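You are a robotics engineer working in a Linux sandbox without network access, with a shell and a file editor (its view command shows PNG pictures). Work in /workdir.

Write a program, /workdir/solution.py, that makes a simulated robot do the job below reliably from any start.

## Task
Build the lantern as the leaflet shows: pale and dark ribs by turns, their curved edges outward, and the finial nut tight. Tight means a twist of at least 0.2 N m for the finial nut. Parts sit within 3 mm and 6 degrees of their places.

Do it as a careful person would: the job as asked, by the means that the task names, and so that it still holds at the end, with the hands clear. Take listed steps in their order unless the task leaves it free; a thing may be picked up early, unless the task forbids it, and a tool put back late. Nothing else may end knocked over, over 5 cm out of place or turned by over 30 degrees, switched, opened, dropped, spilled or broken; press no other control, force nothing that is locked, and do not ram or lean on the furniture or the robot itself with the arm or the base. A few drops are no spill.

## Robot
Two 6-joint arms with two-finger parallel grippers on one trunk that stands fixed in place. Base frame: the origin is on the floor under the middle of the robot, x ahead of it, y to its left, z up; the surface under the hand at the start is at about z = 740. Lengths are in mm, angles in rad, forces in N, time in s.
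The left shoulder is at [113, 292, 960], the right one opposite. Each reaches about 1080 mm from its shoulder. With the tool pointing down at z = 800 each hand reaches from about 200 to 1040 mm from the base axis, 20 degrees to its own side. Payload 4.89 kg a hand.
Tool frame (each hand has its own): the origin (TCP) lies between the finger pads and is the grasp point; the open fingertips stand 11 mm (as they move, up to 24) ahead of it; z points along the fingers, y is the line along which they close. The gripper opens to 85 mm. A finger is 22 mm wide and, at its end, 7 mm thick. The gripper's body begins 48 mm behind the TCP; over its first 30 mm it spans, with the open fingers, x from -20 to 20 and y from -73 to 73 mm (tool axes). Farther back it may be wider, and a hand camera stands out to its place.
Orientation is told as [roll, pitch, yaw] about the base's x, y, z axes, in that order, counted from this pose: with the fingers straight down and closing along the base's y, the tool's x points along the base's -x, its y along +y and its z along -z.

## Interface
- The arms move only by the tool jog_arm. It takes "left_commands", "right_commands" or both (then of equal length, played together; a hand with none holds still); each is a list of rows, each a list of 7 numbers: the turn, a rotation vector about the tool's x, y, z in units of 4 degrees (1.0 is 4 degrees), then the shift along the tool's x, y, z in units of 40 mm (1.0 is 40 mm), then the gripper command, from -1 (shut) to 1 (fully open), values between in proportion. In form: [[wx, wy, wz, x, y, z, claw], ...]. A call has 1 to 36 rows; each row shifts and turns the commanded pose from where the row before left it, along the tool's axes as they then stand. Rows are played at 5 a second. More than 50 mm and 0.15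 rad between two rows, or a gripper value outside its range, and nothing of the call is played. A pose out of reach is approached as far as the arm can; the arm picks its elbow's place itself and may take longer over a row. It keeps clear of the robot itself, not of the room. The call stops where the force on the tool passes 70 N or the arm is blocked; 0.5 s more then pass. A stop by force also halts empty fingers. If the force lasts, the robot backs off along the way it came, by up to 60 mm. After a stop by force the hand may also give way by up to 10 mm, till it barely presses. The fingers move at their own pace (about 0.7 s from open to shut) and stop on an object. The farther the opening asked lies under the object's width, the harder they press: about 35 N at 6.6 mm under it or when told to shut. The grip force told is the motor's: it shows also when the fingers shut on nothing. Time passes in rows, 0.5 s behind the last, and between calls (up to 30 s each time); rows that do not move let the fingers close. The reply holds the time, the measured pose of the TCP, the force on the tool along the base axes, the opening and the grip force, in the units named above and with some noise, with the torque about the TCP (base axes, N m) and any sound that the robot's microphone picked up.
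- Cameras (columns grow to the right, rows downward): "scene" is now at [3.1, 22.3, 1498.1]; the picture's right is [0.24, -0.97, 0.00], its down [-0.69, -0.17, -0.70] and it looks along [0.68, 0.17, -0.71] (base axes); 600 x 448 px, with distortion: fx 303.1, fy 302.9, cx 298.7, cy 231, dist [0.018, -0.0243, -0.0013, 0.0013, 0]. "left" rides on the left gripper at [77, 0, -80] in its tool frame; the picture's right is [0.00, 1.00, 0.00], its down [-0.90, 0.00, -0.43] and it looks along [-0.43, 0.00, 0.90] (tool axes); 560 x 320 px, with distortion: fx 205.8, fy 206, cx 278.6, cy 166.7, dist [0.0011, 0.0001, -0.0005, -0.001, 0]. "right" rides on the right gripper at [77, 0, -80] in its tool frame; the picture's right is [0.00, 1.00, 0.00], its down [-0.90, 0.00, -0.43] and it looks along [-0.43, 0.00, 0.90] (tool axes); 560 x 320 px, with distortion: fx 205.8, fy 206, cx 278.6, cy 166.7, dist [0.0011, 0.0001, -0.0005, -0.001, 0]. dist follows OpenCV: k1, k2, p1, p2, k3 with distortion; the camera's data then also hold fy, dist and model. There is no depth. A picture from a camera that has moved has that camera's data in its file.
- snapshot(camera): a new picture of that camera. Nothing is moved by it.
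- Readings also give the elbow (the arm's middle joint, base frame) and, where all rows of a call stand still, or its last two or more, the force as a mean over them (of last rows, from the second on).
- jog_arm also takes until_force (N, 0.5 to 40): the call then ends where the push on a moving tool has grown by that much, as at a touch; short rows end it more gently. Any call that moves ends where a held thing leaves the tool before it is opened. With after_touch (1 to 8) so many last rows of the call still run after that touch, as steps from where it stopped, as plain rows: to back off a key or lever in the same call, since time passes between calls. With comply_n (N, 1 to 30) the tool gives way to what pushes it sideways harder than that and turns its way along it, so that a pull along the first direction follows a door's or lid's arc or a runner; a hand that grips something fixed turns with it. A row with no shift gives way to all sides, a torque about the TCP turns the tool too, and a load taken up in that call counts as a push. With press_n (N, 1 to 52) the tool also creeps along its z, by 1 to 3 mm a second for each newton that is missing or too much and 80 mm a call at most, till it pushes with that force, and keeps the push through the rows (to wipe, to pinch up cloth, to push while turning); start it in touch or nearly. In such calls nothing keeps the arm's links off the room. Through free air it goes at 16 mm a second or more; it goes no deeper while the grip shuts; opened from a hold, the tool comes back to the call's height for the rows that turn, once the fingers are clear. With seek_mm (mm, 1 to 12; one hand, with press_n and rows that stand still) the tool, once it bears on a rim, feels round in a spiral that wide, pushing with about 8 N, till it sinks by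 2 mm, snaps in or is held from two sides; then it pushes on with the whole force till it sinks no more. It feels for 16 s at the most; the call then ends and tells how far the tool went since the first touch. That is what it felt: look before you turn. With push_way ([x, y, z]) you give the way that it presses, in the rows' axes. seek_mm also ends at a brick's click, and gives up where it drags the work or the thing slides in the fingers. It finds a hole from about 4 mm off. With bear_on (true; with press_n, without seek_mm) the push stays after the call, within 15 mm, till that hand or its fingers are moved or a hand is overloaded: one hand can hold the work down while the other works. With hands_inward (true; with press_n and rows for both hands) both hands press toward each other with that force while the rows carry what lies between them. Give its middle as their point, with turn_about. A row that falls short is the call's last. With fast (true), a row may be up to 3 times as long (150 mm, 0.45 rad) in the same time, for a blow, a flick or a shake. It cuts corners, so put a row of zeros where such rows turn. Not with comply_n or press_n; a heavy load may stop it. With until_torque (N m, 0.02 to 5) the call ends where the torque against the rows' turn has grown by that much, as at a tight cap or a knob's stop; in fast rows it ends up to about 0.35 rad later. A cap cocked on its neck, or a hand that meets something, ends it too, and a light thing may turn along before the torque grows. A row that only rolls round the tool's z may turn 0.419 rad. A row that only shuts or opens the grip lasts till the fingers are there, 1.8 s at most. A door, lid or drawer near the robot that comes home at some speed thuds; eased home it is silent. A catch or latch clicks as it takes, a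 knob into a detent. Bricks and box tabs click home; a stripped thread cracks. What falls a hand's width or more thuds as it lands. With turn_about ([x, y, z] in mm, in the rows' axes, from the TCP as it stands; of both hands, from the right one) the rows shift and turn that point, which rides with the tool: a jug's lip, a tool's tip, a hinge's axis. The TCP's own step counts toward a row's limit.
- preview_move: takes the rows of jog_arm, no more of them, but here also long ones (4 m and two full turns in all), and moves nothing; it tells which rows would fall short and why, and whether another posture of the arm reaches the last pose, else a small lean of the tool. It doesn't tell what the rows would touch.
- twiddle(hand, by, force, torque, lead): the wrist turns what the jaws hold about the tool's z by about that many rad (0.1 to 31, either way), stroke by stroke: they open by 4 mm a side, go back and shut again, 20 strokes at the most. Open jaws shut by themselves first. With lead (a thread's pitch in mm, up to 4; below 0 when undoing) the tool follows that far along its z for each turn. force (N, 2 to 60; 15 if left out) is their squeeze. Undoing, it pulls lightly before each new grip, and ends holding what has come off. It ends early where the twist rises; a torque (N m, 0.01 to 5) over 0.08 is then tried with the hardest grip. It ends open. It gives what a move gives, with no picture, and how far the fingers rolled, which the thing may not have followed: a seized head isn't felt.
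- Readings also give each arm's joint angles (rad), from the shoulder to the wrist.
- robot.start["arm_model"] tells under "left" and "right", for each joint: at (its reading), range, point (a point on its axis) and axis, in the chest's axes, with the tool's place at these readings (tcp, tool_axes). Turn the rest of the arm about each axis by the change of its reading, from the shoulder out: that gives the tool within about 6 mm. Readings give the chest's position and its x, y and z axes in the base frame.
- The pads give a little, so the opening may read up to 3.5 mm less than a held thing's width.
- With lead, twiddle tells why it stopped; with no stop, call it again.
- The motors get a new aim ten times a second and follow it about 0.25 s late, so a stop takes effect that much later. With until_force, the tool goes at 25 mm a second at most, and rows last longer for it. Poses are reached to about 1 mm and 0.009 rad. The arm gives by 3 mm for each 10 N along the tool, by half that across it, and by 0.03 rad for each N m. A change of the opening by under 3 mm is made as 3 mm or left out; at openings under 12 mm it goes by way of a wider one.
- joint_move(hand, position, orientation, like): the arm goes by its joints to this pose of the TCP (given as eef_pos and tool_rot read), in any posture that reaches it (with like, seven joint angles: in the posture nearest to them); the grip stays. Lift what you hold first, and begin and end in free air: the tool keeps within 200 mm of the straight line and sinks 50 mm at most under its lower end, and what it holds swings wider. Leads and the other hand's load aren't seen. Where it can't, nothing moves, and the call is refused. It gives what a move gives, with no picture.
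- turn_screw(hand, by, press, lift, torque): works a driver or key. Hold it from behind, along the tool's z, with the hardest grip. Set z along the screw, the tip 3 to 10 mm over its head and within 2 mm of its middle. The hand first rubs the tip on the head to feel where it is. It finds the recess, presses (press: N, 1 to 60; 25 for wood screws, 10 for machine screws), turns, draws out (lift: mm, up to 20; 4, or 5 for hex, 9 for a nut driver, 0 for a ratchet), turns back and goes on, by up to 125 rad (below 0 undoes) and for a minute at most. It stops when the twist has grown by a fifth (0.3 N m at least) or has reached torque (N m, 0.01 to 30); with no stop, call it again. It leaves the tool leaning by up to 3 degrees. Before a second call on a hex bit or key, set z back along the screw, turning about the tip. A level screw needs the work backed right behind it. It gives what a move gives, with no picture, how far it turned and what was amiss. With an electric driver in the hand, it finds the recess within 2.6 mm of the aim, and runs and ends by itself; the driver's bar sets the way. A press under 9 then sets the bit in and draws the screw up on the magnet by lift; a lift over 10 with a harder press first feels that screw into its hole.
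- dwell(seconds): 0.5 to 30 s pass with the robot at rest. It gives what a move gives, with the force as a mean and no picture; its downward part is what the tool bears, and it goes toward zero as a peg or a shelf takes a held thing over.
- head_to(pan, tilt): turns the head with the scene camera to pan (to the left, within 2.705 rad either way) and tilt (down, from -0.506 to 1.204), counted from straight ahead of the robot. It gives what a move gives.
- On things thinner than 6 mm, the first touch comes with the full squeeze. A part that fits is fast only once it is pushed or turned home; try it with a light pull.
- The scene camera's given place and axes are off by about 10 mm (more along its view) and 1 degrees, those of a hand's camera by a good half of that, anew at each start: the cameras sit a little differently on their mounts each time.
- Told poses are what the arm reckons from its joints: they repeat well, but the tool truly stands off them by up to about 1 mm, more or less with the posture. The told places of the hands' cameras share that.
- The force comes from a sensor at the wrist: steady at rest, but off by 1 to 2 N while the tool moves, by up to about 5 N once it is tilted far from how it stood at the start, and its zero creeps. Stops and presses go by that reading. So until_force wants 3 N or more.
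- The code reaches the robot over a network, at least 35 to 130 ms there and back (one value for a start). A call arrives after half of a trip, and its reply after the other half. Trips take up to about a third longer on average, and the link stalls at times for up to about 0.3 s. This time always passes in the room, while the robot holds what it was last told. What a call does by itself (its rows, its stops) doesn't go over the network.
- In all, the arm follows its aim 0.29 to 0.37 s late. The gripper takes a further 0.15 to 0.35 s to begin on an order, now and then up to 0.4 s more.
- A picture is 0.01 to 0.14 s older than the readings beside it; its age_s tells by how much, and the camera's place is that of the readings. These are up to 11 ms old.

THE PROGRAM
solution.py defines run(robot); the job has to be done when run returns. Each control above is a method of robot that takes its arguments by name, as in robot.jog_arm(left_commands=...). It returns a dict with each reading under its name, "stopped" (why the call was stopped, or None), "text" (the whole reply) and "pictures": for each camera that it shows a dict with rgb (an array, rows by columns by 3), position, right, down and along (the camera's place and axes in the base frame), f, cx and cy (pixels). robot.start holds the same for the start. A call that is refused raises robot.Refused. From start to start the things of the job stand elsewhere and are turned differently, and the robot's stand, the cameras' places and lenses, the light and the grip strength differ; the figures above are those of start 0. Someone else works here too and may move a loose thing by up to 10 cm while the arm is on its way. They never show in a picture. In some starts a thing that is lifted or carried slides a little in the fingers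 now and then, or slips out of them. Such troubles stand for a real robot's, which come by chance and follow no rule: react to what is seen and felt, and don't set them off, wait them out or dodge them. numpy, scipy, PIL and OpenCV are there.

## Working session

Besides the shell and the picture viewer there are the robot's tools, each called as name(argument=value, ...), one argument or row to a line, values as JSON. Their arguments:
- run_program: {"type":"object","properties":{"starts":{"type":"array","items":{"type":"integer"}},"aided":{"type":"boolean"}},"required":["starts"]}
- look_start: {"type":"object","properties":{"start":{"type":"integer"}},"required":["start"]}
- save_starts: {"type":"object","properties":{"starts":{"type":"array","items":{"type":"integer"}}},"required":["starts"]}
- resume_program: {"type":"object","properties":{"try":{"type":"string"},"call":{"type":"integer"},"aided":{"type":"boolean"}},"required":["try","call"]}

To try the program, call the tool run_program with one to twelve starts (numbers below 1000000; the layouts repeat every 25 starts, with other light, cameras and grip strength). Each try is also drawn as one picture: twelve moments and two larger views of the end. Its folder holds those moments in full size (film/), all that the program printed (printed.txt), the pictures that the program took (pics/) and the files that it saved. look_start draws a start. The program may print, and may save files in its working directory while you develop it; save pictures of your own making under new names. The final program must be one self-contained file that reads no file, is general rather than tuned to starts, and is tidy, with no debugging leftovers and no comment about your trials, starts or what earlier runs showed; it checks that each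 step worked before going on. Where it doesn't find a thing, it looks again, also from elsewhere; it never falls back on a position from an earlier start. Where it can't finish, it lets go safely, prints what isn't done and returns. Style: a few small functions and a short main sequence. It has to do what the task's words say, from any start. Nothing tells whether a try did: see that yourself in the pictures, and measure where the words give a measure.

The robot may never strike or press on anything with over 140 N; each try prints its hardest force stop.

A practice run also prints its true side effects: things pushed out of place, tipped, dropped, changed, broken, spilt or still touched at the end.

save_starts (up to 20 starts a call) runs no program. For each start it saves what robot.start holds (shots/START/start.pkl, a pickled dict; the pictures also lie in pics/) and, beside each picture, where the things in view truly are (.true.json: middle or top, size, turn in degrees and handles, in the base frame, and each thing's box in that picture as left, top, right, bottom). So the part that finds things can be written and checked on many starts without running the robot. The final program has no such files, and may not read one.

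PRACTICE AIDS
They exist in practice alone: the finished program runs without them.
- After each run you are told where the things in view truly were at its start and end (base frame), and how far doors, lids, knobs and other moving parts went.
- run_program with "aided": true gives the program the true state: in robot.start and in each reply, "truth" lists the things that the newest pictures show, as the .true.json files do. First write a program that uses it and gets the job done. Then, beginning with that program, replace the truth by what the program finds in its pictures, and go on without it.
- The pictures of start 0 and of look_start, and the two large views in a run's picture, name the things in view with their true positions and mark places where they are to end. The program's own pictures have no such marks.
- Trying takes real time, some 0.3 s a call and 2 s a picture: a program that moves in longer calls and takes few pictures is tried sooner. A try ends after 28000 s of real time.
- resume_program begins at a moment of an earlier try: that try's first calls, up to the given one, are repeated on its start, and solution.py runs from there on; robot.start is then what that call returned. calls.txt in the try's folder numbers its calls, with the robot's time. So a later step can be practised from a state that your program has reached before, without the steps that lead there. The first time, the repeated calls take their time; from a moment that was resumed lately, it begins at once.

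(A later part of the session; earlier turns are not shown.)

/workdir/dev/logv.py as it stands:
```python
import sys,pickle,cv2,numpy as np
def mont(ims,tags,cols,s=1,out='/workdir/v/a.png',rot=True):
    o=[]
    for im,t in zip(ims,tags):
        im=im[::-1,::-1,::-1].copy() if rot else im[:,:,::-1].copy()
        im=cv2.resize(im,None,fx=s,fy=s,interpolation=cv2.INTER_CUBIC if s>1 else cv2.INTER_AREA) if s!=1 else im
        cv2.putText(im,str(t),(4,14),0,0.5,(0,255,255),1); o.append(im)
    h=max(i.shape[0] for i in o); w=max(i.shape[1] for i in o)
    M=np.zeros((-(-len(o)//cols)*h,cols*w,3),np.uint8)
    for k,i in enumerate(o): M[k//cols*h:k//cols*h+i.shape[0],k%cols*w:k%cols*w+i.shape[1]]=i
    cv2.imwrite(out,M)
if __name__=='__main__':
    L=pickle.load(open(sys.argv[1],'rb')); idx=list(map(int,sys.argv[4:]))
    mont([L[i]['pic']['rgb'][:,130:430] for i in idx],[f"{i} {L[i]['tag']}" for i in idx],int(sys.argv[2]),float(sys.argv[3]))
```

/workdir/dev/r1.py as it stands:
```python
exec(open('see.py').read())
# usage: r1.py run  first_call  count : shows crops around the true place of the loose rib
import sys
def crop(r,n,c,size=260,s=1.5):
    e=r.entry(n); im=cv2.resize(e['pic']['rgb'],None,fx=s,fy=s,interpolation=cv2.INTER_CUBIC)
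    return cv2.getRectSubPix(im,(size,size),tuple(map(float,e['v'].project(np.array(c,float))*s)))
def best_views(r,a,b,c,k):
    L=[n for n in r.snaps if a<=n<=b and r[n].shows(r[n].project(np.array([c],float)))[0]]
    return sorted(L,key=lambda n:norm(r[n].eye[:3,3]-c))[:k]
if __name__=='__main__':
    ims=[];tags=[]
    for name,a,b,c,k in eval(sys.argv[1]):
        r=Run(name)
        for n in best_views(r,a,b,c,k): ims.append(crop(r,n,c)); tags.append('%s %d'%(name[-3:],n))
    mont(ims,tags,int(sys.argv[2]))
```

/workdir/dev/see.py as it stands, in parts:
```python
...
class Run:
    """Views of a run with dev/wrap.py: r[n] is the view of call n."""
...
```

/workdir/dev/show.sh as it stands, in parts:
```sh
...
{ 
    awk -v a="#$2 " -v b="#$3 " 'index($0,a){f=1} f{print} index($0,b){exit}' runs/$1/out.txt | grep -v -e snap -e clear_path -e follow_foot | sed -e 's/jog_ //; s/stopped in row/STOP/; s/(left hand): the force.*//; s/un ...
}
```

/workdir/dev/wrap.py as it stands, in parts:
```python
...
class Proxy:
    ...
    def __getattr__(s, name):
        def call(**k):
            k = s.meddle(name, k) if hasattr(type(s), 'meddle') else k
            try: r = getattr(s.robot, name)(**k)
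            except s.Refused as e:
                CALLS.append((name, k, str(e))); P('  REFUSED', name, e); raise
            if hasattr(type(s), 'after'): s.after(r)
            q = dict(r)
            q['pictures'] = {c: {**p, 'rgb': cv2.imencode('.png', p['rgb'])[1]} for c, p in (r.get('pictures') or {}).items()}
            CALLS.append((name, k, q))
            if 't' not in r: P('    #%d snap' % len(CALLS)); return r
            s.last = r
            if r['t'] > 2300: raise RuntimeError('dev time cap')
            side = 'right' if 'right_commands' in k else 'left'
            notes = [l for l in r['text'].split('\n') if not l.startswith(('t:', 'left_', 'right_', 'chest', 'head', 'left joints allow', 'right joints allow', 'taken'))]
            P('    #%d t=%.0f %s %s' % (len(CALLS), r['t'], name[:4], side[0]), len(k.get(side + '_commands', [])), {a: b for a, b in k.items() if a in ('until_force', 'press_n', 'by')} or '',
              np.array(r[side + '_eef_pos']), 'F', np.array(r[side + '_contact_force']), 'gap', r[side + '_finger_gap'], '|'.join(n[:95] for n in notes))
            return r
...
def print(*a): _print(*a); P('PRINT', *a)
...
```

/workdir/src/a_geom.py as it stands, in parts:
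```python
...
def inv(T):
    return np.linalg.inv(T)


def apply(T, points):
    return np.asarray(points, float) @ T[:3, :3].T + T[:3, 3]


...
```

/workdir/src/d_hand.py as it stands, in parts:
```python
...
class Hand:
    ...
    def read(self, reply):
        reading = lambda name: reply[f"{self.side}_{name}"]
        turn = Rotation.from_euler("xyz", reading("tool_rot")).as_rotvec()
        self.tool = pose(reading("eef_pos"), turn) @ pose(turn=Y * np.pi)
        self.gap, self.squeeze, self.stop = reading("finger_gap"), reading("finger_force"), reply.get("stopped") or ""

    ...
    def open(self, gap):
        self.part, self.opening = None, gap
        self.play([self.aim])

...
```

```bash
cd /workdir && sed -n 182,372p runs/019_start330/out.txt | grep -v -e snap -e clear_path | sed -e 's/jog_ //; s/stopped in row/STOP/; s/(left hand): the force.*//; s/until_force/uf/; s/  */ /g' | cut -c1-135
```

```text
mount pale rib
 plan_seating (0.1s) lean 20 width 6 open 26 at [1018.8 432.7 875. ] tilt 160.0 x -135
take pale rib
 #97 t=220 l 11 [1003.8 417.5 931.2] F [0.7 0. 1. ] gap 25.5 
 #98 t=221 l 1 [1004. 417.4 931.5] F [0.6 0.3 0.9] gap 25.5 
 shift_of (0.0s) pale rib 0.1 edges 0.68 ERR [-0.2 0.7 -0.7] true tilt 0 yaw 45.0
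 #100 t=224 l 8 {'uf': 8} [1019.3 431.7 875.2] F [ 0.5 -0.1 0.8] gap 25.5 
 #101 t=226 l 1 [1019.3 431.6 875.1] F [0.5 0.2 0.8] gap 6.0 
 #102 t=228 l 4 {'uf': 20} [1018.8 431.6 920. ] F [1. 0.1 0.4] gap 6.0 
put
 #103 t=232 l 13 [813.5 326.4 926.4] F [1.2 0.2 0.6] gap 6.0 
lower
 #104 t=234 l 6 {'uf': 6} [813.2 326.3 903.3] F [0.8 0.3 0.8] gap 6.0 
 #105 t=235 l 1 [814.3 326.7 903.4] F [0.6 0.2 0.6] gap 6.0 
 #106 t=236 l 6 {'uf': 6} [814.3 326.2 895.3] F [ 0.5 -0.2 -0.8] gap 6.0 STOP 5 
 #107 t=246 l 3 {'press_n': 8} [816.6 325. 886.2] F [0.8 0.1 1.7] gap 6.0 the left tool went since the first touch: [2.2, -1.8, -7.9]|S
 #108 t=247 l 1 [816.6 324.9 886.2] F [0.4 0.3 0.4] gap 20.0 
 #109 t=250 l 5 {'uf': 15} [796.4 324.3 942.6] F [1.1 0.1 0.6] gap 20.0 
find pale rib
 #110 t=255 l 18 [757. 223.5 952.6] F [ 1.7 -1. 1.2] gap 20.0 
 #112 t=258 l 10 [816.4 313.1 989.1] F [ 0. -0.5 0.4] gap 20.0 
 recognise (0.1s) pale rib 0.59 [814.8 327.6 763.3] tilt 3.2 x -0 ERR [1.1 0.2 0.2] true tilt 3 yaw 0.0
 follow_foot (0.0s) [763.9 326.4 775.3] -134.79
 plan_seating (0.1s) lean 0 width 6 open 26 at [823.4 320.8 885.6] tilt 176.8 x 180
take pale rib
 #114 t=262 l 15 [823.6 317.3 945.6] F [-0.4 0. 0.9] gap 20.0 
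 #115 t=263 l 1 [823.6 317.3 945.6] F [-0.1 0.1 0.7] gap 26.0 
 shift_of (0.0s) pale rib 0.5 edges 0.55 ERR [1.1 0.2 0.2] true tilt 3 yaw 0.0
 #117 t=266 l 8 {'uf': 8} [823.2 320.9 885.7] F [-0.4 0.4 0.7] gap 26.0 
 #118 t=267 l 1 [823.2 320.9 885.6] F [-0.5 0.1 0.4] gap 6.0 
 #119 t=270 l 4 {'uf': 20} [823.3 320.7 930.9] F [-0.1 0.1 -0.3] gap 6.0 
put
 #120 t=271 l 2 [822.9 326.4 924.9] F [0. 0.4 0.1] gap 6.0 
lower
 #121 t=273 l 6 {'uf': 6} [823. 326.2 900.7] F [-0.2 0.3 0.4] gap 6.0 
 #122 t=274 l 1 [822.8 327.4 900.8] F [0.2 0.3 0.6] gap 6.0 
 #123 t=275 l 6 {'uf': 6} [823.4 326.7 898.2] F [0.4 0.1 1.8] gap 6.0 STOP 4 
 #124 t=293 l 3 {'press_n': 8} [824. 326.3 884.7] F [1.1 0. 8.6] gap 6.0 the left tool went since the first touch: [0.7, -0.4, -4.3]
 #125 t=295 l 1 [824. 326.2 884.7] F [0.2 0.2 0.4] gap 20.0 
 #126 t=298 l 5 {'uf': 15} [823.5 326.2 940.4] F [ 0. 0.4 -0.1] gap 20.0 
find pale rib
 #127 t=302 l 14 [755.5 224.1 950. ] F [ 2. -1.1 1. ] gap 20.0 
 #128 t=303 l 3 [755.5 224.2 950.1] F [ 1.6 -0.8 0.8] gap 20.0 
 #129 t=304 l 1 {'uf': 15} [755.8 223.3 953.3] F [ 1.8 -1.1 0.9] gap 20.0 
 #131 t=307 l 10 [814.4 313.8 990.1] F [ 0.1 -0.2 0. ] gap 20.0 
 recognise (0.1s) pale rib 0.60 [815.5 329.4 763.3] tilt 4.7 x 1 ERR [0.4 0.3 0.1] true tilt 4 yaw 1.0
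 follow_foot (0.0s) [764.3 326.6 775.3] -134.31
 plan_seating (0.1s) lean 0 width 6 open 26 at [823.3 319.4 885.4] tilt 175.3 x -179
take pale rib
 #133 t=311 l 15 [822.3 314.8 944.7] F [0. 0.1 0.4] gap 20.0 
 #134 t=312 l 1 [822.5 314.4 944.9] F [0.2 0.3 0.5] gap 26.0 
 shift_of (0.0s) pale rib 0.5 edges 0.57 ERR [0.4 0.3 0.1] true tilt 4 yaw 1.0
 #136 t=315 l 8 {'uf': 8} [822.2 319.5 885.4] F [0.3 0.1 0.3] gap 26.0 
 #137 t=317 l 1 [822.2 319.8 885.5] F [0.2 1.2 0.8] gap 6.0 
 #138 t=319 l 4 {'uf': 20} [822.8 319. 930.2] F [0.2 0.3 0. ] gap 6.0 
put
 #139 t=320 l 2 [821.3 326.9 924.1] F [0.1 0. 0.5] gap 6.0 
lower
 #140 t=322 l 6 {'uf': 6} [821.4 326.9 900.9] F [-0.1 0.1 0.3] gap 6.0 
 #141 t=323 l 1 [822.2 327.6 900.6] F [-0.4 0.2 0.2] gap 6.0 
 #142 t=324 l 6 {'uf': 6} [822.5 327.2 898.2] F [0.2 0.2 0. ] gap 6.0 STOP 4 
 #143 t=342 l 3 {'press_n': 8} [823. 325.5 884.1] F [5. 1.1 9.3] gap 6.0 the left tool went since the first touch: [0.3, -1.6, -3.7]
 #144 t=344 l 1 [822.7 325.8 884.4] F [0. 0.2 0.2] gap 20.0 
 #145 t=348 l 5 {'uf': 15} [820.7 324.8 939.7] F [-0.4 0.4 0. ] gap 20.0 
find pale rib
 #146 t=351 l 14 [754.9 223. 950.4] F [ 1.6 -0.6 1. ] gap 20.0 
 #147 t=352 l 3 [754.9 223.1 950.4] F [ 1.8 -0.9 1. ] gap 20.0 
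 #148 t=353 l 1 {'uf': 15} [756.1 223.3 952.7] F [ 1.8 -1.1 1. ] gap 20.0 
 #150 t=356 l 10 [814.8 314. 989.6] F [ 0.3 -0.2 0.4] gap 20.0 
 recognise (0.1s) pale rib 0.60 [815.2 329.6 763.3] tilt 4.6 x 1 ERR [0.3 0.6 0.2] true tilt 4 yaw 1.0
 follow_foot (0.0s) [764.5 326.9 775.3] -134.21
 plan_seating (0.1s) lean 0 width 6 open 26 at [823.3 319.9 885.4] tilt 175.4 x -179
take pale rib
 #152 t=360 l 15 [822.4 315.3 945.4] F [0.1 0.2 1.2] gap 20.0 
 #153 t=362 l 1 [822.4 315.4 945.4] F [0. 0.1 0.9] gap 26.0 
 shift_of (0.0s) pale rib 0.3 edges 0.51 ERR [0.3 0.6 0.2] true tilt 4 yaw 1.0
 #155 t=365 l 8 {'uf': 8} [823.1 320.5 885.2] F [0.3 0.1 0.6] gap 26.0 
 #156 t=366 l 1 [823.1 320.4 885.3] F [ 0.4 -0.3 0.6] gap 6.0 
 #157 t=369 l 4 {'uf': 20} [823.1 320.6 930.5] F [ 0.2 -0.1 0.3] gap 6.0 
put
 #158 t=370 l 2 [823.2 328.2 923.6] F [0.4 0.3 0.6] gap 6.0 
lower
 #159 t=372 l 6 {'uf': 6} [823.1 328.1 900.8] F [0.1 0.4 0.6] gap 6.0 
 #160 t=373 l 1 [823.1 328.1 900.8] F [0. 0.3 0.9] gap 6.0 
 #161 t=375 l 6 {'uf': 6} [823.7 327.8 888.1] F [ 0.3 -0.3 1.6] gap 6.0 STOP 6 
 #162 t=392 l 3 {'press_n': 8} [825.9 326. 883.4] F [-1.3 -2.6 9.5] gap 6.5 the left tool went since the first touch: [1.8, -1.8, -4.2]
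 #163 t=394 l 1 [825.6 326.4 883.7] F [0. 0.2 0.8] gap 20.8 
 #164 t=397 l 5 {'uf': 15} [825.2 325.5 938.9] F [0. 0.4 0.1] gap 20.8 
find pale rib
 #165 t=401 l 14 [756.1 225.5 948.7] F [ 1.7 -1. 0.8] gap 20.8 
 #166 t=402 l 3 [756.1 225.5 948.8] F [ 1.8 -0.8 1.4] gap 20.8 
 #167 t=403 l 2 {'uf': 15} [757.2 224.5 953.2] F [ 1.5 -1. 1.1] gap 20.8 
 #169 t=406 l 10 [816.3 314.4 989.7] F [ 0.2 -0.2 0.3] gap 20.8 
 recognise (0.1s) pale rib 0.60 [814.7 329.3 763.8] tilt 3.6 x 1 ERR [0. 0.5 0.7] true tilt 3 yaw 1.0
 follow_foot (0.0s) [764.7 327.2 775.3] -134.15
 plan_seating (0.1s) lean 0 width 6 open 26 at [823.4 321.8 886. ] tilt 176.4 x -179
take pale rib
 #171 t=410 l 15 [823.2 317.9 946.1] F [0. 0.1 0.6] gap 20.8 
 #172 t=412 l 1 [823.2 317.9 946.1] F [0.1 0.3 0.5] gap 26.0 
 shift_of (0.0s) pale rib 0.6 edges 0.50 ERR [0. 0.5 0.7] true tilt 3 yaw 1.0
 #174 t=415 l 8 {'uf': 8} [822.4 321.2 886.1] F [0. 0.1 0.8] gap 26.0 
 #175 t=416 l 1 [822.3 321.2 886.2] F [0.4 0.1 0.7] gap 6.0 
 #176 t=419 l 4 {'uf': 20} [822.4 321.9 930.8] F [0.3 0.2 0.1] gap 6.0 
put
 #177 t=420 l 2 [822.1 327.6 924.7] F [ 0.1 -0.2 0.5] gap 6.0 
lower
 #178 t=422 l 6 {'uf': 6} [822.2 327.7 901.6] F [0.5 0.2 0.5] gap 6.0 
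 #179 t=423 l 6 {'uf': 6} [822.6 327.9 897.9] F [0.1 0.4 0.3] gap 6.0 STOP 4 
 #180 t=441 l 3 {'press_n': 8} [819.1 328. 885.4] F [ 4.1 -7.7 8.5] gap 6.0 the left tool went since the first touch: [-2.9, 0.4, -4.2]
 #181 t=443 l 1 [819. 327.8 885.5] F [0.2 0.3 0.3] gap 20.0 
 #182 t=446 l 4 {'uf': 15} [818.2 331.8 940.8] F [0.6 0.5 0.2] gap 20.0 
find pale rib
 #183 t=451 l 21 [810.7 212. 949.8] F [ 1.1 -1.5 0.8] gap 20.0 
 #184 t=452 l 3 [810.7 212.2 949.8] F [ 1.1 -1.4 0.7] gap 20.0 
 #185 t=454 l 2 {'uf': 15} [811.2 209.4 954.5] F [ 1.2 -1.4 0.5] gap 20.0 
 #187 t=456 l 10 [818.3 317.5 991.6] F [ 0.2 -0.1 0.1] gap 20.0 
 recognise (0.1s) pale rib 0.46 [813.9 330.4 762.1] tilt 3.9 x -2 ERR [ 0.1 1.1 -1.1] true tilt 4 yaw 1.0
 follow_foot (0.0s) [764.5 327.3 775.3] -133.87
mount pale rib
 plan_seating (0.1s) lean 0 width 6 open 26 at [912.1 538. 871.7] tilt 180.0 x -135
take pale rib
 #189 t=461 l 16 [912.8 538.1 932.8] F [0.2 0.1 0.6] gap 20.0 
 #190 t=462 l 1 [912.9 538.2 932.5] F [0.2 0.1 0.2] gap 26.0 
 shift_of (0.0s) pale rib 0.6 edges 0.57 ERR [ 0.5 0.5 -0.7] true tilt 0 yaw 45.0
 #192 t=465 l 8 {'uf': 8} [913.3 538.3 872.2] F [0.1 0.1 0.9] gap 26.0 
 #193 t=467 l 1 [913.3 538.4 872.2] F [0.1 0.2 0.9] gap 6.0 
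 #194 t=469 l 4 {'uf': 20} [913. 538.2 917.2] F [ 0.3 0.5 -0.1] gap 6.0 
put
 #195 t=473 l 14 [764.2 378.8 923.5] F [0.2 0.3 0.3] gap 6.0 
lower
 #196 t=475 l 6 {'uf': 6} [764.1 378.9 900.6] F [0.1 0.2 0.5] gap 6.0 
 #197 t=476 l 1 [764.1 378.9 900.8] F [0. 0.2 0.7] gap 6.0 
 #198 t=477 l 1 [763.6 377.5 900.5] F [0.5 0.4 0.6] gap 6.0 
 #199 t=478 l 1 [763.1 378.7 900.6] F [0. 0.2 0.5] gap 6.0 
 #200 t=478 l 1 [763.4 377.6 900.4] F [0.4 0.3 0.3] gap 6.0 
 #201 t=480 l 6 {'uf': 6} [763.3 377.8 890.7] F [0.4 0.1 0.3] gap 6.0 STOP 5 
 #202 t=497 l 3 {'press_n': 8} [761.5 378.7 886. ] F [ 2.1 -9.6 9.2] gap 6.0 the left tool went since the first touch: [-1.9, 0.7, -4.6
 #203 t=500 l 1 [762. 377.8 886. ] F [0.1 0.4 0.5] gap 20.0 
 #204 t=503 l 5 {'uf': 15} [760.5 381.6 941.5] F [-0.2 0.4 0.4] gap 20.0 
find pale rib
 #205 t=507 l 15 [657.8 320. 951.6] F [ 2.3 -0.6 1.3] gap 20.0 
 #206 t=508 l 3 [657.9 320.1 951.7] F [ 2.5 -0.7 1.3] gap 20.0 
 #207 t=509 l 2 {'uf': 15} [659.3 318. 955.9] F [ 2.2 -0.5 0.9] gap 20.0 
 #209 t=513 l 14 [659.7 436.6 955. ] F [ 2.6 -0.8 0.2] gap 20.0 
 recognise (0.2s) pale rib 0.61 [762.6 378.2 765.5] tilt 2.5 x 91 ERR [-0.1 0.1 0.6] true tilt 2 yaw 91.0
 follow_foot (0.0s) [764.5 327.3 775.3] -133.87
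 plan_seating (0.1s) lean 5 width 6 open 26 at [761.2 384.1 889.1] tilt 177.3 x -89
take pale rib
```

```bash
cd /workdir/dev && cat > r4.py <<'EOF'
exec(open('see.py').read())
# r4.py run name... : prints the truth of these things whenever it changes
r=Run(sys.argv[1]); last={}
for i,(n,k,q) in enumerate(r.calls):
    if not isinstance(q,dict): continue
    for t in q.get('truth') or []:
        if any(a in t['name'] for a in sys.argv[2:]):
            v=np.r_[t['centre'],t['tilt'],t['yaw']]
            if t['name'] not in last or np.abs(v-last[t['name']]).max()>1.5: print(i+1,q.get('t'),t['name'],v); last[t['name']]=v
EOF
python3 r4.py 019_start330 foot board shade puck; echo; python3 r4.py 019_start332 foot board; echo;  python3 r4.py 019_start338 foot board shade puck ring
```

```text
1 3.4 battery puck [851. 414. 758.   0. -25.]
1 3.4 tube shade [ 853.  247.  799.    0. -159.]
2 5.9 lantern foot [ 764.  325.  840.    0. -135.]
2 5.9 lantern kit board [ 788.  301.  753.    0. -135.]
33 69.6 battery puck [851. 415. 803.   0. -25.]
34 73.1 battery puck [765. 326. 963.   0. -25.]
36 75.1 battery puck [763. 326. 940.   1. -25.]
38 78.1 battery puck [763. 326. 922.   1. -25.]
40 91.0 battery puck [763. 325. 843.   0. -25.]
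41 95.0 battery puck [763. 326. 785.   0. -25.]
85 191.9 tube shade [ 853.  247.  844.    0. -159.]
86 195.6 tube shade [ 763.  326. 1004.    0. -178.]
88 197.6 tube shade [ 762.  327.  981.    0. -178.]
89 205.5 tube shade [ 763.  326.  836.    0. -178.]
90 207.2 tube shade [ 763.  326.  825.    0. -178.]
97 219.9 battery puck [763. 325. 787.   2. -28.]
97 219.9 tube shade [763. 324. 827.   2. 171.]
103 231.9 lantern foot [ 763.  323.  842.    2. -136.]
107 245.8 tube shade [765. 324. 827.   3. 172.]
107 245.8 lantern foot [ 765.  323.  842.    3. -135.]
124 293.3 battery puck [765. 326. 787.   3. -27.]
142 324.4 tube shade [763. 324. 827.   2. 172.]
162 392.1 tube shade [765. 324. 827.   3. 173.]
163 394.2 tube shade [763. 324. 827.   2. 173.]
202 497.4 battery puck [763. 326. 787.   2. -27.]
202 497.4 lantern foot [ 763.  325.  843.    2. -134.]
221 549.7 lantern foot [ 765.  325.  843.    3. -134.]
235 577.7 lantern foot [ 763.  325.  842.    2. -134.]
296 724.0 battery puck [763. 328. 789.   1. -26.]
296 724.0 tube shade [763. 327. 829.   1. 173.]
296 724.0 lantern foot [ 764.  328.  844.    1. -134.]
297 726.4 battery puck [763. 327. 787.   2. -26.]
297 726.4 tube shade [763. 325. 827.   2. 173.]
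297 726.4 lantern foot [ 764.  325.  842.    2. -134.]
350 860.7 battery puck [766. 357. 815.  22. -23.]
350 860.7 tube shade [766. 341. 852.  22. 175.]
350 860.7 lantern foot [ 768.  337.  867.   22. -134.]
351 861.8 battery puck [765. 357. 807.  21. -24.]
351 861.8 tube shade [766. 342. 844.  21. 174.]
351 861.8 lantern foot [ 767.  337.  859.   21. -135.]
352 862.9 battery puck [766. 370. 789.   5. -26.]
352 862.9 tube shade [767. 357. 834.  17. 172.]
352 862.9 lantern foot [ 767.  365.  845.    5. -134.]
354 881.7 battery puck [764. 369. 788.   4. -26.]
354 881.7 tube shade [764. 363. 830.   8. 173.]
354 881.7 lantern foot [ 765.  366.  844.    4. -134.]
355 883.0 tube shade [765. 367. 828.   4. 172.]

2 4.9 lantern foot [ 764.  255.  840.    0. -135.]
2 4.9 lantern kit board [ 788.  230.  753.    0. -135.]
255 567.3 lantern foot [ 771.  247.  840.    0. -136.]
255 567.3 lantern kit board [ 796.  221.  753.    0. -136.]

1 3.0 battery puck [ 663.  395.  755.   15. -180.]
1 3.0 lamp ring [468. 124. 752.  19. -22.]
1 3.0 tube shade [1041.  373.  799.    0.  145.]
2 5.5 lantern foot [ 764.  325.  840.    0. -135.]
2 5.5 lantern kit board [ 788.  301.  753.    0. -135.]
34 81.7 battery puck [ 663.  395.  799.   15. -180.]
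35 87.6 battery puck [763. 326. 963.   1.  95.]
37 89.7 battery puck [763. 326. 941.   1.  95.]
40 93.1 battery puck [762. 325. 938.   1.  95.]
42 103.5 battery puck [763. 325. 857.   1.  95.]
43 108.5 battery puck [764. 325. 785.   1.  95.]
58 139.1 lamp ring [467. 125. 752.  19. -24.]
59 141.7 lamp ring [466. 125. 798.  18. -24.]
60 147.1 lamp ring [762. 325. 960.   1. -77.]
62 149.2 lamp ring [762. 325. 937.   1. -77.]
63 150.2 lamp ring [764. 326. 937.   1. -77.]
64 154.7 lamp ring [764. 325. 871.   1. -77.]
66 173.8 lamp ring [763. 324. 799.   1. -77.]
82 205.8 tube shade [1040.  373.  844.    0.  145.]
83 213.4 tube shade [ 763.  325. 1004.    0.   -4.]
85 216.0 tube shade [765. 325. 975.   0.  -4.]
86 223.9 tube shade [766. 324. 842.   1.  -4.]
88 228.2 tube shade [765. 324. 825.   1.  -4.]
91 246.9 battery puck [764. 325. 785.   2. 123.]
91 246.9 lamp ring [764. 325. 800.   2. -50.]
91 246.9 tube shade [766. 326. 826.   2.  -1.]
93 249.1 battery puck [763. 325. 785.   1. 121.]
95 251.1 lamp ring [763. 325. 799.   0. -51.]
98 269.8 battery puck [763. 325. 786.   2. 134.]
98 269.8 lamp ring [763. 325. 800.   2. -38.]
98 269.8 tube shade [760. 326. 827.   3.  -1.]
99 271.2 battery puck [763. 325. 784.   0. 131.]
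99 271.2 lamp ring [763. 325. 799.   0. -41.]
99 271.2 tube shade [761. 326. 826.   1.  -5.]
102 290.0 battery puck [763. 325. 784.   0. 151.]
102 290.0 lamp ring [763. 325. 799.   0. -21.]
102 290.0 tube shade [762. 325. 825.   1.  -1.]
103 291.1 tube shade [765. 325. 825.   0.   0.]
109 312.9 battery puck [763. 325. 784.   0. 179.]
109 312.9 lamp ring [763. 325. 799.   0.   7.]
109 312.9 tube shade [762. 324. 825.   0.   4.]
110 314.1 tube shade [764. 324. 825.   0.  -6.]
114 325.3 battery puck [ 763.  324.  785.    1. -175.]
114 325.3 lamp ring [763. 324. 799.   1.  14.]
115 332.6 tube shade [763. 323. 988.   1.  -5.]
116 335.0 tube shade [651. 209. 993.  30.  14.]
117 343.0 tube shade [651. 208. 853.  30.  14.]
118 346.4 tube shade [651. 208. 807.  30.  14.]
119 347.8 tube shade [680. 208. 799.   0.  12.]
130 369.7 tube shade [680. 208. 844.   0.  12.]
131 373.4 tube shade [ 765.  324. 1004.    0.    8.]
133 375.7 tube shade [765. 324. 978.   0.   8.]
134 383.7 tube shade [765. 324. 837.   0.   8.]
135 385.4 battery puck [ 764.  324.  784.    0. -173.]
135 385.4 tube shade [765. 324. 825.   0.   8.]
137 393.6 battery puck [ 763.  324.  784.    0. -164.]
137 393.6 lamp ring [763. 325. 799.   0.  25.]
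137 393.6 tube shade [762. 323. 826.   1.   9.]
138 394.8 tube shade [764. 324. 828.   1.  10.]
139 396.1 tube shade [765. 324. 825.   0.  10.]
141 414.1 battery puck [ 764.  324.  785.    0. -146.]
141 414.1 lamp ring [764. 325. 799.   0.  43.]
141 414.1 tube shade [765. 323. 825.   0.  13.]
142 415.3 battery puck [ 764.  324.  785.    0. -152.]
142 415.3 lamp ring [764. 325. 799.   0.  37.]
142 415.3 tube shade [765. 323. 825.   1.   7.]
146 434.9 battery puck [ 763.  325.  784.    0. -136.]
146 434.9 lamp ring [763. 325. 799.   0.  53.]
146 434.9 tube shade [761. 325. 825.   1.  11.]
147 436.1 tube shade [764. 325. 825.   0.  11.]
151 456.0 battery puck [ 763.  325.  785.    0. -119.]
151 456.0 lamp ring [763. 325. 799.   0.  70.]
151 456.0 tube shade [762. 326. 825.   1.  13.]
152 457.1 battery puck [ 764.  325.  784.    0. -122.]
152 457.1 lamp ring [764. 325. 799.   0.  67.]
152 457.1 tube shade [764. 326. 825.   0.   6.]
153 458.1 battery puck [ 764.  325.  784.    0. -120.]
153 458.1 lamp ring [764. 325. 799.   0.  69.]
157 477.9 battery puck [ 763.  324.  785.    1. -112.]
157 477.9 lamp ring [763. 324. 799.   1.  77.]
157 477.9 tube shade [761. 324. 825.   1.   7.]
158 485.2 tube shade [760. 323. 982.   2.   7.]
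159 487.3 tube shade [652. 208. 992.  30.  27.]
162 497.7 tube shade [653. 209. 851.  31.  27.]
163 501.1 tube shade [654. 209. 807.  31.  27.]
164 502.5 tube shade [683. 209. 799.   0.  24.]
175 524.0 tube shade [683. 210. 844.   1.  24.]
176 527.6 tube shade [ 767.  325. 1002.    1.   26.]
178 529.8 tube shade [765. 324. 979.   1.  26.]
179 538.0 tube shade [766. 324. 842.   1.  26.]
181 544.3 tube shade [764. 323. 825.   1.  26.]
184 563.0 battery puck [763. 324. 785.   0. -89.]
184 563.0 lamp ring [763. 324. 799.   0.  99.]
184 563.0 tube shade [762. 323. 825.   0.  31.]
185 564.2 tube shade [763. 324. 826.   1.  28.]
190 584.9 battery puck [763. 324. 785.   2. -69.]
190 584.9 lamp ring [763. 324. 800.   2. 119.]
190 584.9 tube shade [761. 323. 826.   2.  32.]
191 586.1 battery puck [763. 324. 785.   1. -76.]
191 586.1 lamp ring [763. 324. 799.   1. 112.]
191 586.1 tube shade [761. 323. 826.   1.  25.]
194 604.9 battery puck [763. 325. 785.   1. -59.]
194 604.9 lamp ring [763. 325. 799.   1. 129.]
194 604.9 tube shade [763. 327. 826.   2.  28.]
197 608.0 battery puck [764. 325. 785.   0. -57.]
197 608.0 tube shade [765. 325. 825.   1.  29.]
198 609.2 lamp ring [764. 324. 799.   0. 131.]
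200 626.8 battery puck [764. 325. 785.   0. -35.]
200 626.8 lamp ring [764. 325. 799.   0. 153.]
201 627.8 battery puck [764. 325. 785.   0. -40.]
201 627.8 lamp ring [764. 325. 799.   0. 148.]
201 627.8 tube shade [765. 325. 825.   1.  23.]
204 646.6 battery puck [763. 324. 784.   0. -35.]
204 646.6 lamp ring [763. 324. 799.   0. 153.]
204 646.6 tube shade [764. 323. 825.   0.  23.]
```

```bash
cd /workdir && cat > dev/show.sh <<'EOF'
show () {
  awk -v a="#$2 " -v b="#$3 " 'index($0,a){f=1} f{print} index($0,b){exit}' /workdir/runs/$1/out.txt | grep -v -e snap -e clear_path -e follow_foot | sed -e 's/jog_ //; s/stopped in row/STOP/; s/(left hand): the force.*//; s/until_force/uf/; s/  */ /g' | cut -c1-${4:-140}
}
EOF
. dev/show.sh; show 019_start330 80 97; echo ======; show 019_start338 78 102
```

```text
 #80 t=182 l 5 [822.6 245.9 892.5] F [1.2 0.2 1. ] gap 55.6 
 #81 t=184 l 1 [822.6 245.8 892.4] F [1.3 0.2 0.8] gap 78.8 
 shift_of (0.0s) shade 0.3 edges 0.76 ERR [ 0.3 -0.3 -0.5] true tilt 0 yaw -159.0
 #83 t=187 l 8 {'uf': 8} [852.2 247.8 841. ] F [1.1 0. 0.8] gap 78.8 
 #84 t=189 l 1 [852. 247.8 840.9] F [ 1.4 -0.3 1. ] gap 58.8 
 #85 t=192 l 4 {'uf': 20} [852.1 247.8 885.6] F [1.2 0.1 0.1] gap 58.8 
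put
 #86 t=196 l 14 [ 762.6 327. 1046.3] F [ 1.2 -0.1 0.1] gap 58.8 
 look_in_hand (0.0s) [764.5 326.4 954.6] tilt 0.3 x 1 ERR [ 1.8 0.4 -0.4] true tilt 0 yaw -178.0
lower
 #88 t=198 l 6 {'uf': 6} [ 761.7 327.3 1023. ] F [1.5 0. 0.1] gap 58.8 
 #89 t=206 l 36 {'uf': 6} [762.2 326.7 877.6] F [ 1.3 0.1 -0.1] gap 58.8 
 #90 t=207 l 4 {'uf': 6} [762.6 326.7 866.9] F [1.3 0.3 0.6] gap 58.8 STOP 4 
 #91 t=209 l 1 [762.6 326.6 866.9] F [1.4 0.4 0.8] gap 73.3 
 #92 t=212 l 5 {'uf': 15} [733. 334. 918.7] F [ 1.4 0.5 -0.1] gap 73.3 
find shade
 #93 t=214 l 5 [752.2 326.1 990.1] F [0.1 0.3 0.6] gap 73.3 
 #95 t=216 l 10 [661.1 266.8 953.5] F [ 2.4 -0.5 1. ] gap 73.3 
 recognise (0.1s) shade 0.75 [763.8 326.2 775.8] tilt 0.0 x 51 ERR [ 0.8 0.2 -0.2] true tilt 0 yaw -178.0
mount pale rib
 plan_seating (0.1s) lean 20 width 6 open 26 at [1018.8 432.7 875. ] tilt 160.0 x -135
take pale rib
 #97 t=220 l 11 [1003.8 417.5 931.2] F [0.7 0. 1. ] gap 25.5 
======
 #78 t=198 l 1 [1018.5 396. 891.7] F [ 0.7 -0.2 0.3] gap 79.2 
 shift_of (0.0s) shade 2.0 edges 0.39 ERR [-0.6 0.3 -1.6] true tilt 0 yaw 145.0
 #80 t=201 l 8 {'uf': 8} [1039.6 373.7 839.5] F [0.6 0.1 0.3] gap 79.2 
 #81 t=203 l 1 [1039.6 373.7 839.5] F [0.5 0.3 0.3] gap 58.8 
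 #82 t=206 l 4 {'uf': 20} [1039.5 373.6 884.4] F [ 0.6 0.4 -0.6] gap 58.8 
put
 #83 t=213 l 33 [ 764.8 324.7 1044.6] F [-0.4 0.5 -0.3] gap 58.8 
 look_in_hand (0.0s) [ 762. 325.5 1057.9] tilt 179.8 x -135 ERR [-1.1 0.3 4.9] true tilt 0 yaw -4.0
lower
 #85 t=216 l 8 {'uf': 6} [ 766.9 324.3 1015.5] F [-0.9 0.6 -0.3] gap 58.8 
 #86 t=224 l 36 {'uf': 6} [767.8 323.6 882. ] F [-0.6 0.4 -0.1] gap 58.8 STOP 36 
 look_in_hand (0.0s) [765. 324.4 895.3] tilt 179.8 x -135 ERR [-1. 0.3 4.3] true tilt 1 yaw -4.0
 #88 t=228 l 3 {'press_n': 8} [766.7 323.9 865.4] F [-0.2 0.8 0.4] gap 58.8 the left tool went since the first touch: [-1.2, 0.4, -16.4]|STO
 #89 t=229 l 3 {'uf': 6} [766.5 323.9 865.3] F [-1.1 0.6 1.2] gap 58.8 STOP 3 
 look_in_hand (0.0s) [763.7 324.7 878.6] tilt 179.9 x -135 ERR [-1.3 0.6 4.6] true tilt 1 yaw -4.0
 #91 t=247 l 3 {'press_n': 8} [768.3 326.4 866. ] F [-12.8 -5. 10.8] gap 58.8 the left tool went since the first touch: [1.9, 2.7, 0.7]
 #92 t=248 l 2 {'uf': 6} [767.7 325.3 865.9] F [-6.9 -2.7 2.6] gap 58.8 
 #93 t=249 l 1 [767.4 325.2 865.8] F [-2.7 -1.9 0.7] gap 58.8 
 #94 t=250 l 1 [767.3 324.8 865.8] F [-2.9 -0.8 0.6] gap 58.8 
 #95 t=251 l 1 [767. 324.6 865.9] F [-1.3 0.4 -0.3] gap 58.8 
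 #96 t=252 l 3 {'uf': 6} [766.9 324.5 865.9] F [-1.1 0.4 1.3] gap 58.8 STOP 3 
 look_in_hand (0.0s) [763.9 325.1 879.2] tilt 179.1 x -133 ERR [-0.4 0.3 4.2] true tilt 2 yaw -2.0
 #98 t=270 l 3 {'press_n': 8} [759. 325.3 866.2] F [ 8.2 -4.1 8.7] gap 58.8 the left tool went since the first touch: [-8.2, 0.9, 0.5]
 #99 t=271 l 3 {'uf': 6} [762.1 325.5 865.5] F [-0.9 -0.4 2.8] gap 58.8 
 #100 t=272 l 3 {'uf': 6} [762.6 325.3 865.1] F [ 0.7 -0.3 -0.5] gap 58.8 STOP 3 
 look_in_hand (0.0s) [759.3 326.1 875.1] tilt 179.3 x -137 ERR [-2.1 0.6 1.1] true tilt 0 yaw -5.0
 #102 t=290 l 3 {'press_n': 8} [762.9 324.6 864.8] F [-0.2 0.1 8.9] gap 58.8 the left tool went since the first touch: [-0.3, -1.0, 0.1]
```

```bash
cd /workdir && . dev/show.sh; grep -n -e INJECT -e PRINT runs/019_start332/out.txt | cut -c1-100; show 019_start332 236 346 150 | grep -v -E '^ #[0-9]+ t=[0-9]+ l [0-9]+ \[' | head -90
```

```text
215:  INJECT drop at row 1 of 13
217:PRINT The pale rib: it slipped out of the fingers.
394:  INJECT drop at row 0 of 12
396:PRINT The dark rib: it slipped out of the fingers.
458:  INJECT drop at row 18 of 23
460:PRINT The dark rib: it slipped out of the fingers.
492:PRINT The dark rib: the fingers didn't shut on it.
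516:PRINT The dark rib: the fingers didn't shut on it.
673:PRINT The dark rib: there is no way to grip it.
696:PRINT The dark rib: the fingers met something on their way to it.
697:PRINT Stopped: the dark rib doesn't get to its place. Not mounted: dark rib, crown, roof, nut.
 shift_of (0.0s) dark rib 0.6 edges 0.60 ERR [ 0.5 0.5 -1.5] true tilt 0 yaw -135.0
 #237 t=525 l 8 {'uf': 8} [552.2 107.1 870.9] F [-0.1 0.1 0.6] gap 26.0 
 #239 t=529 l 4 {'uf': 20} [551.8 107.2 915.5] F [ 0.2 0.2 -0.7] gap 6.0 
put
 INJECT drop at row 18 of 23
PRINT The dark rib: it slipped out of the fingers.
recover dark rib
 #242 t=541 l 4 {'uf': 15} [728.9 292.1 981.9] F [ 0.3 -0.2 -0.4] gap 14.0 
find dark rib
 recognise (0.1s) dark rib 0.13 [728.6 292. 775.9] tilt 0.1 x 134 ERR [-74.8 2.6 14.9] true tilt 0 yaw 45.0
 seek_out (1.1s) dark rib 0.68 [673.3 328.5 749.6] tilt 90.4 x 138 ERR [-0.2 1.4 0.1] true tilt 91 yaw 138.0
 recognise (0.1s) dark rib 0.66 [673.9 328.2 748.2] tilt 89.7 x 138 ERR [-0.2 1.6 -0.5] true tilt 91 yaw 138.0
 plan_seating (0.3s) None
 plan_regrip (0.0s) None
 plan_handover (0.1s) lean 90 width 35 open 55 at [710.2 382.9 768.3] tilt 163.6 x -132
take dark rib
 shift_of (0.0s) dark rib 0.9 edges 0.68 ERR [-0.2 1.6 -0.5] true tilt 91 yaw 138.0
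 #254 t=566 l 8 {'uf': 8} [710.9 382.9 768.3] F [ 0.3 -0.2 0.9] gap 55.2 
PRINT The dark rib: the fingers didn't shut on it.
recover dark rib
 #257 t=572 l 5 {'uf': 15} [697.4 393.7 825.8] F [ 0.4 -0.1 -0.2] gap 14.0 
find dark rib
 recognise (0.1s) dark rib 0.57 [676.1 325. 746.5] tilt 90.4 x 134 ERR [-0.7 0.5 2.3] true tilt 90 yaw 135.0
 plan_seating (0.2s) None
 plan_regrip (0.0s) None
 plan_handover (0.6s) lean 100 width 27 open 47 at [686.9 341.8 769.8] tilt 164.4 x -134
take dark rib
 shift_of (0.0s) dark rib 1.2 edges 0.52 ERR [-0.7 0.5 2.3] true tilt 90 yaw 135.0
 #265 t=586 l 8 {'uf': 8} [687.6 341.9 769.9] F [0.8 0. 1.1] gap 46.8 
PRINT The dark rib: the fingers didn't shut on it.
recover dark rib
 #268 t=593 l 5 {'uf': 15} [670.8 344.2 827.1] F [ 0.6 0.3 -0.5] gap 14.0 
find dark rib
 recognise (0.1s) dark rib 0.41 [677.2 327.5 741.5] tilt 89.1 x -46 ERR [ 3.3 -2. 1.4] true tilt 90 yaw 134.0
 plan_seating (0.1s) None
 plan_regrip (0.0s) None
 plan_handover (1.0s) None
 plan_push (1.7s) [657.7 321.8 765.8] tilt 145.0 x 180 to [696.5 360.7 765.8]
push dark rib
 #275 t=612 l 8 {'uf': 6} [657.6 321.6 766.3] F [ 0.3 -0.5 2.6] gap 0.0 
 #276 t=615 l 7 {'uf': 8} [697. 360.8 767.6] F [-1.3 -2.2 6. ] gap 0.0 
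 #277 t=618 l 4 {'uf': 15} [696.7 360.7 810.2] F [1.5 0. 0.4] gap 0.0 
find dark rib
 recognise (0.1s) dark rib 0.42 [792.2 444.9 746.1] tilt 90.6 x 140 ERR [-4.3 -3.4 1.9] true tilt 90 yaw 134.0
 plan_seating (0.3s) None
 plan_regrip (0.0s) None
 plan_handover (1.4s) None
 plan_push (2.7s) [688.4 351.6 766.9] tilt 130.0 x 150 to [727.3 390.5 766.9]
push dark rib
 #284 t=633 l 8 {'uf': 6} [689. 351.7 766.9] F [1.4 0.1 1.2] gap 0.0 
 #285 t=636 l 7 {'uf': 8} [728.3 390.5 766.4] F [ 0.9 -0.4 0.6] gap 0.0 
 #286 t=638 l 4 {'uf': 15} [728.4 390.3 811. ] F [1.4 0.3 0.6] gap 0.0 
find dark rib
 recognise (0.1s) dark rib 0.42 [822.1 473.5 744.3] tilt 90.0 x 140 ERR [-5.5 -3.7 1.3] true tilt 90 yaw 134.0
 plan_seating (0.3s) None
 plan_regrip (0.0s) None
 plan_handover (1.3s) None
 plan_push (6.1s) [720.6 413.9 768.6] tilt 145.0 x 150 to [771.4 435. 768.6]
push dark rib
 #293 t=658 l 8 {'uf': 6} [721.8 414.2 767.9] F [0.6 0.3 0.8] gap 0.0 
 #294 t=661 l 7 {'uf': 8} [751.4 427. 768.9] F [1.4 0.9 2.5] gap 0.0 STOP 6 
 #295 t=663 l 4 {'uf': 15} [751.3 425.5 813.1] F [ 1. 0.2 -0.1] gap 0.0 
find dark rib
 recognise (0.1s) dark rib 0.52 [748.7 390.7 743.5] tilt 90.0 x 134 ERR [-0.3 1.4 0.5] true tilt 90 yaw 134.0
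 plan_seating (0.2s) None
 plan_regrip (0.0s) None
 plan_handover (1.3s) None
 plan_push (0.9s) [728.9 389.8 767.7] tilt 145.0 x 150 to [767.8 428.7 767.7]
push dark rib
 #302 t=682 l 8 {'uf': 6} [729.1 389.1 767.2] F [1. 0.7 1. ] gap 0.0 
 #303 t=684 l 7 {'uf': 8} [743.1 403.5 767. ] F [1.2 0.3 0.6] gap 0.0 STOP 4 
 #304 t=687 l 4 {'uf': 15} [743.4 403.2 812. ] F [0.5 0. 0.2] gap 0.0 
find dark rib
 recognise (0.1s) dark rib 0.56 [760.4 401.7 743.8] tilt 90.0 x 134 ERR [0.2 1.7 0.8] true tilt 90 yaw 134.0
 plan_seating (0.1s) None
 plan_regrip (0.0s) None
 plan_handover (1.1s) None
 plan_push (2.2s) [740.6 400.8 768. ] tilt 145.0 x 150 to [779.5 439.7 768. ]
push dark rib
 #311 t=707 l 8 {'uf': 6} [740.9 400.8 767.9] F [0.8 0.3 1.2] gap 0.0 
 #312 t=710 l 7 {'uf': 8} [769. 429.6 768.3] F [1. 0.5 1. ] gap 0.0 STOP 7 
 #313 t=713 l 4 {'uf': 15} [769. 428.9 813.1] F [1. 0.2 0.3] gap 0.0 
find dark rib
 recognise (0.1s) dark rib 0.36 [863. 513.5 744.7] tilt 91.2 x -43 ERR [-3.3 -4.6 2. ] true tilt 90 yaw 134.0
 plan_seating (0.2s) None
 plan_regrip (0.0s) None
 plan_handover (1.0s) None
 plan_push (3.9s) [755.8 423.2 764.2] tilt 130.0 x 150 to [794.7 462.1 764.2]
push dark rib
 #320 t=735 l 8 {'uf': 6} [755.8 423.2 764. ] F [0.8 0.8 1. ] gap 0.0 
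```

```bash
cd /workdir && . dev/show.sh; show 019_start332 254 257; show 019_start332 265 268; cd dev; cat > r5.py <<'EOF'
exec(open('see.py').read())
r=Run(sys.argv[1]); a,b=map(int,sys.argv[2:4])
for n,s in sorted(r.extra['state'].items()):
    if a<=n<=b:
        p=min([p for p in s['parts'] if 'rib' in p['kind']],key=lambda p:apply(p['pose'],Z*62)[2]); L=inv(s['board'])@p['pose']
        print(n,'mid',apply(L,Z*62),'x',L[:3,0],'z',L[:3,2])
EOF
python3 r5.py 019_start332 244 275; python3 r1.py "[('019_start332',247,253,(716,375,748),3),('019_start332',258,264,(716,373,745),3),('019_start332',268,274,(718,372,743),2)]" 4
```

```text
 #254 t=566 l 8 {'uf': 8} [710.9 382.9 768.3] F [ 0.3 -0.2 0.9] gap 55.2 
 #255 t=567 l 1 [710.2 382.7 770.1] F [-0.7 0.7 4. ] gap 0.0 
PRINT The dark rib: the fingers didn't shut on it.
recover dark rib
 #256 t=569 l 1 [709.7 382.6 771.8] F [-1.2 0.5 5.2] gap 14.0 
 #257 t=572 l 5 {'uf': 15} [697.4 393.7 825.8] F [ 0.4 -0.1 -0.2] gap 14.0 
 #265 t=586 l 8 {'uf': 8} [687.6 341.9 769.9] F [0.8 0. 1.1] gap 46.8 
 #266 t=588 l 1 [687. 341.7 771.9] F [-1.1 0.8 5.5] gap 0.0 
PRINT The dark rib: the fingers didn't shut on it.
recover dark rib
 #267 t=590 l 1 [686.5 341.4 772.9] F [-1.3 -0.2 4.3] gap 14.0 
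 #268 t=593 l 5 {'uf': 15} [670.8 344.2 827.1] F [ 0.6 0.3 -0.5] gap 14.0 
244 mid [-35.75 -35.6   73.27] x [-0.69 -0.72  0.  ] z [0. 0. 1.]
246 mid [-35.75 -35.6   73.27] x [-0.69 -0.72  0.  ] z [0. 0. 1.]
248 mid [ -49.43 -118.01    0.63] x [ 0.04 -0.95 -0.31] z [-1.   -0.04 -0.01]
250 mid [ -49.43 -118.01    0.63] x [ 0.04 -0.95 -0.31] z [-1.   -0.04 -0.01]
253 mid [ -49.64 -118.19   -0.02] x [ 0.05 -0.96 -0.28] z [-1.   -0.05  0.01]
259 mid [ -49.64 -118.19   -0.02] x [ 0.05 -0.96 -0.28] z [-1.   -0.05  0.01]
261 mid [ -49.64 -118.19   -0.02] x [ 0.05 -0.96 -0.28] z [-1.   -0.05  0.01]
264 mid [ -48.98 -109.88   -2.46] x [-0.02 -0.98 -0.21] z [-1.    0.02 -0.01]
270 mid [ -48.98 -109.88   -2.46] x [-0.02 -0.98 -0.21] z [-1.    0.02 -0.01]
272 mid [ -48.98 -109.88   -2.46] x [-0.02 -0.98 -0.21] z [-1.    0.02 -0.01]
```

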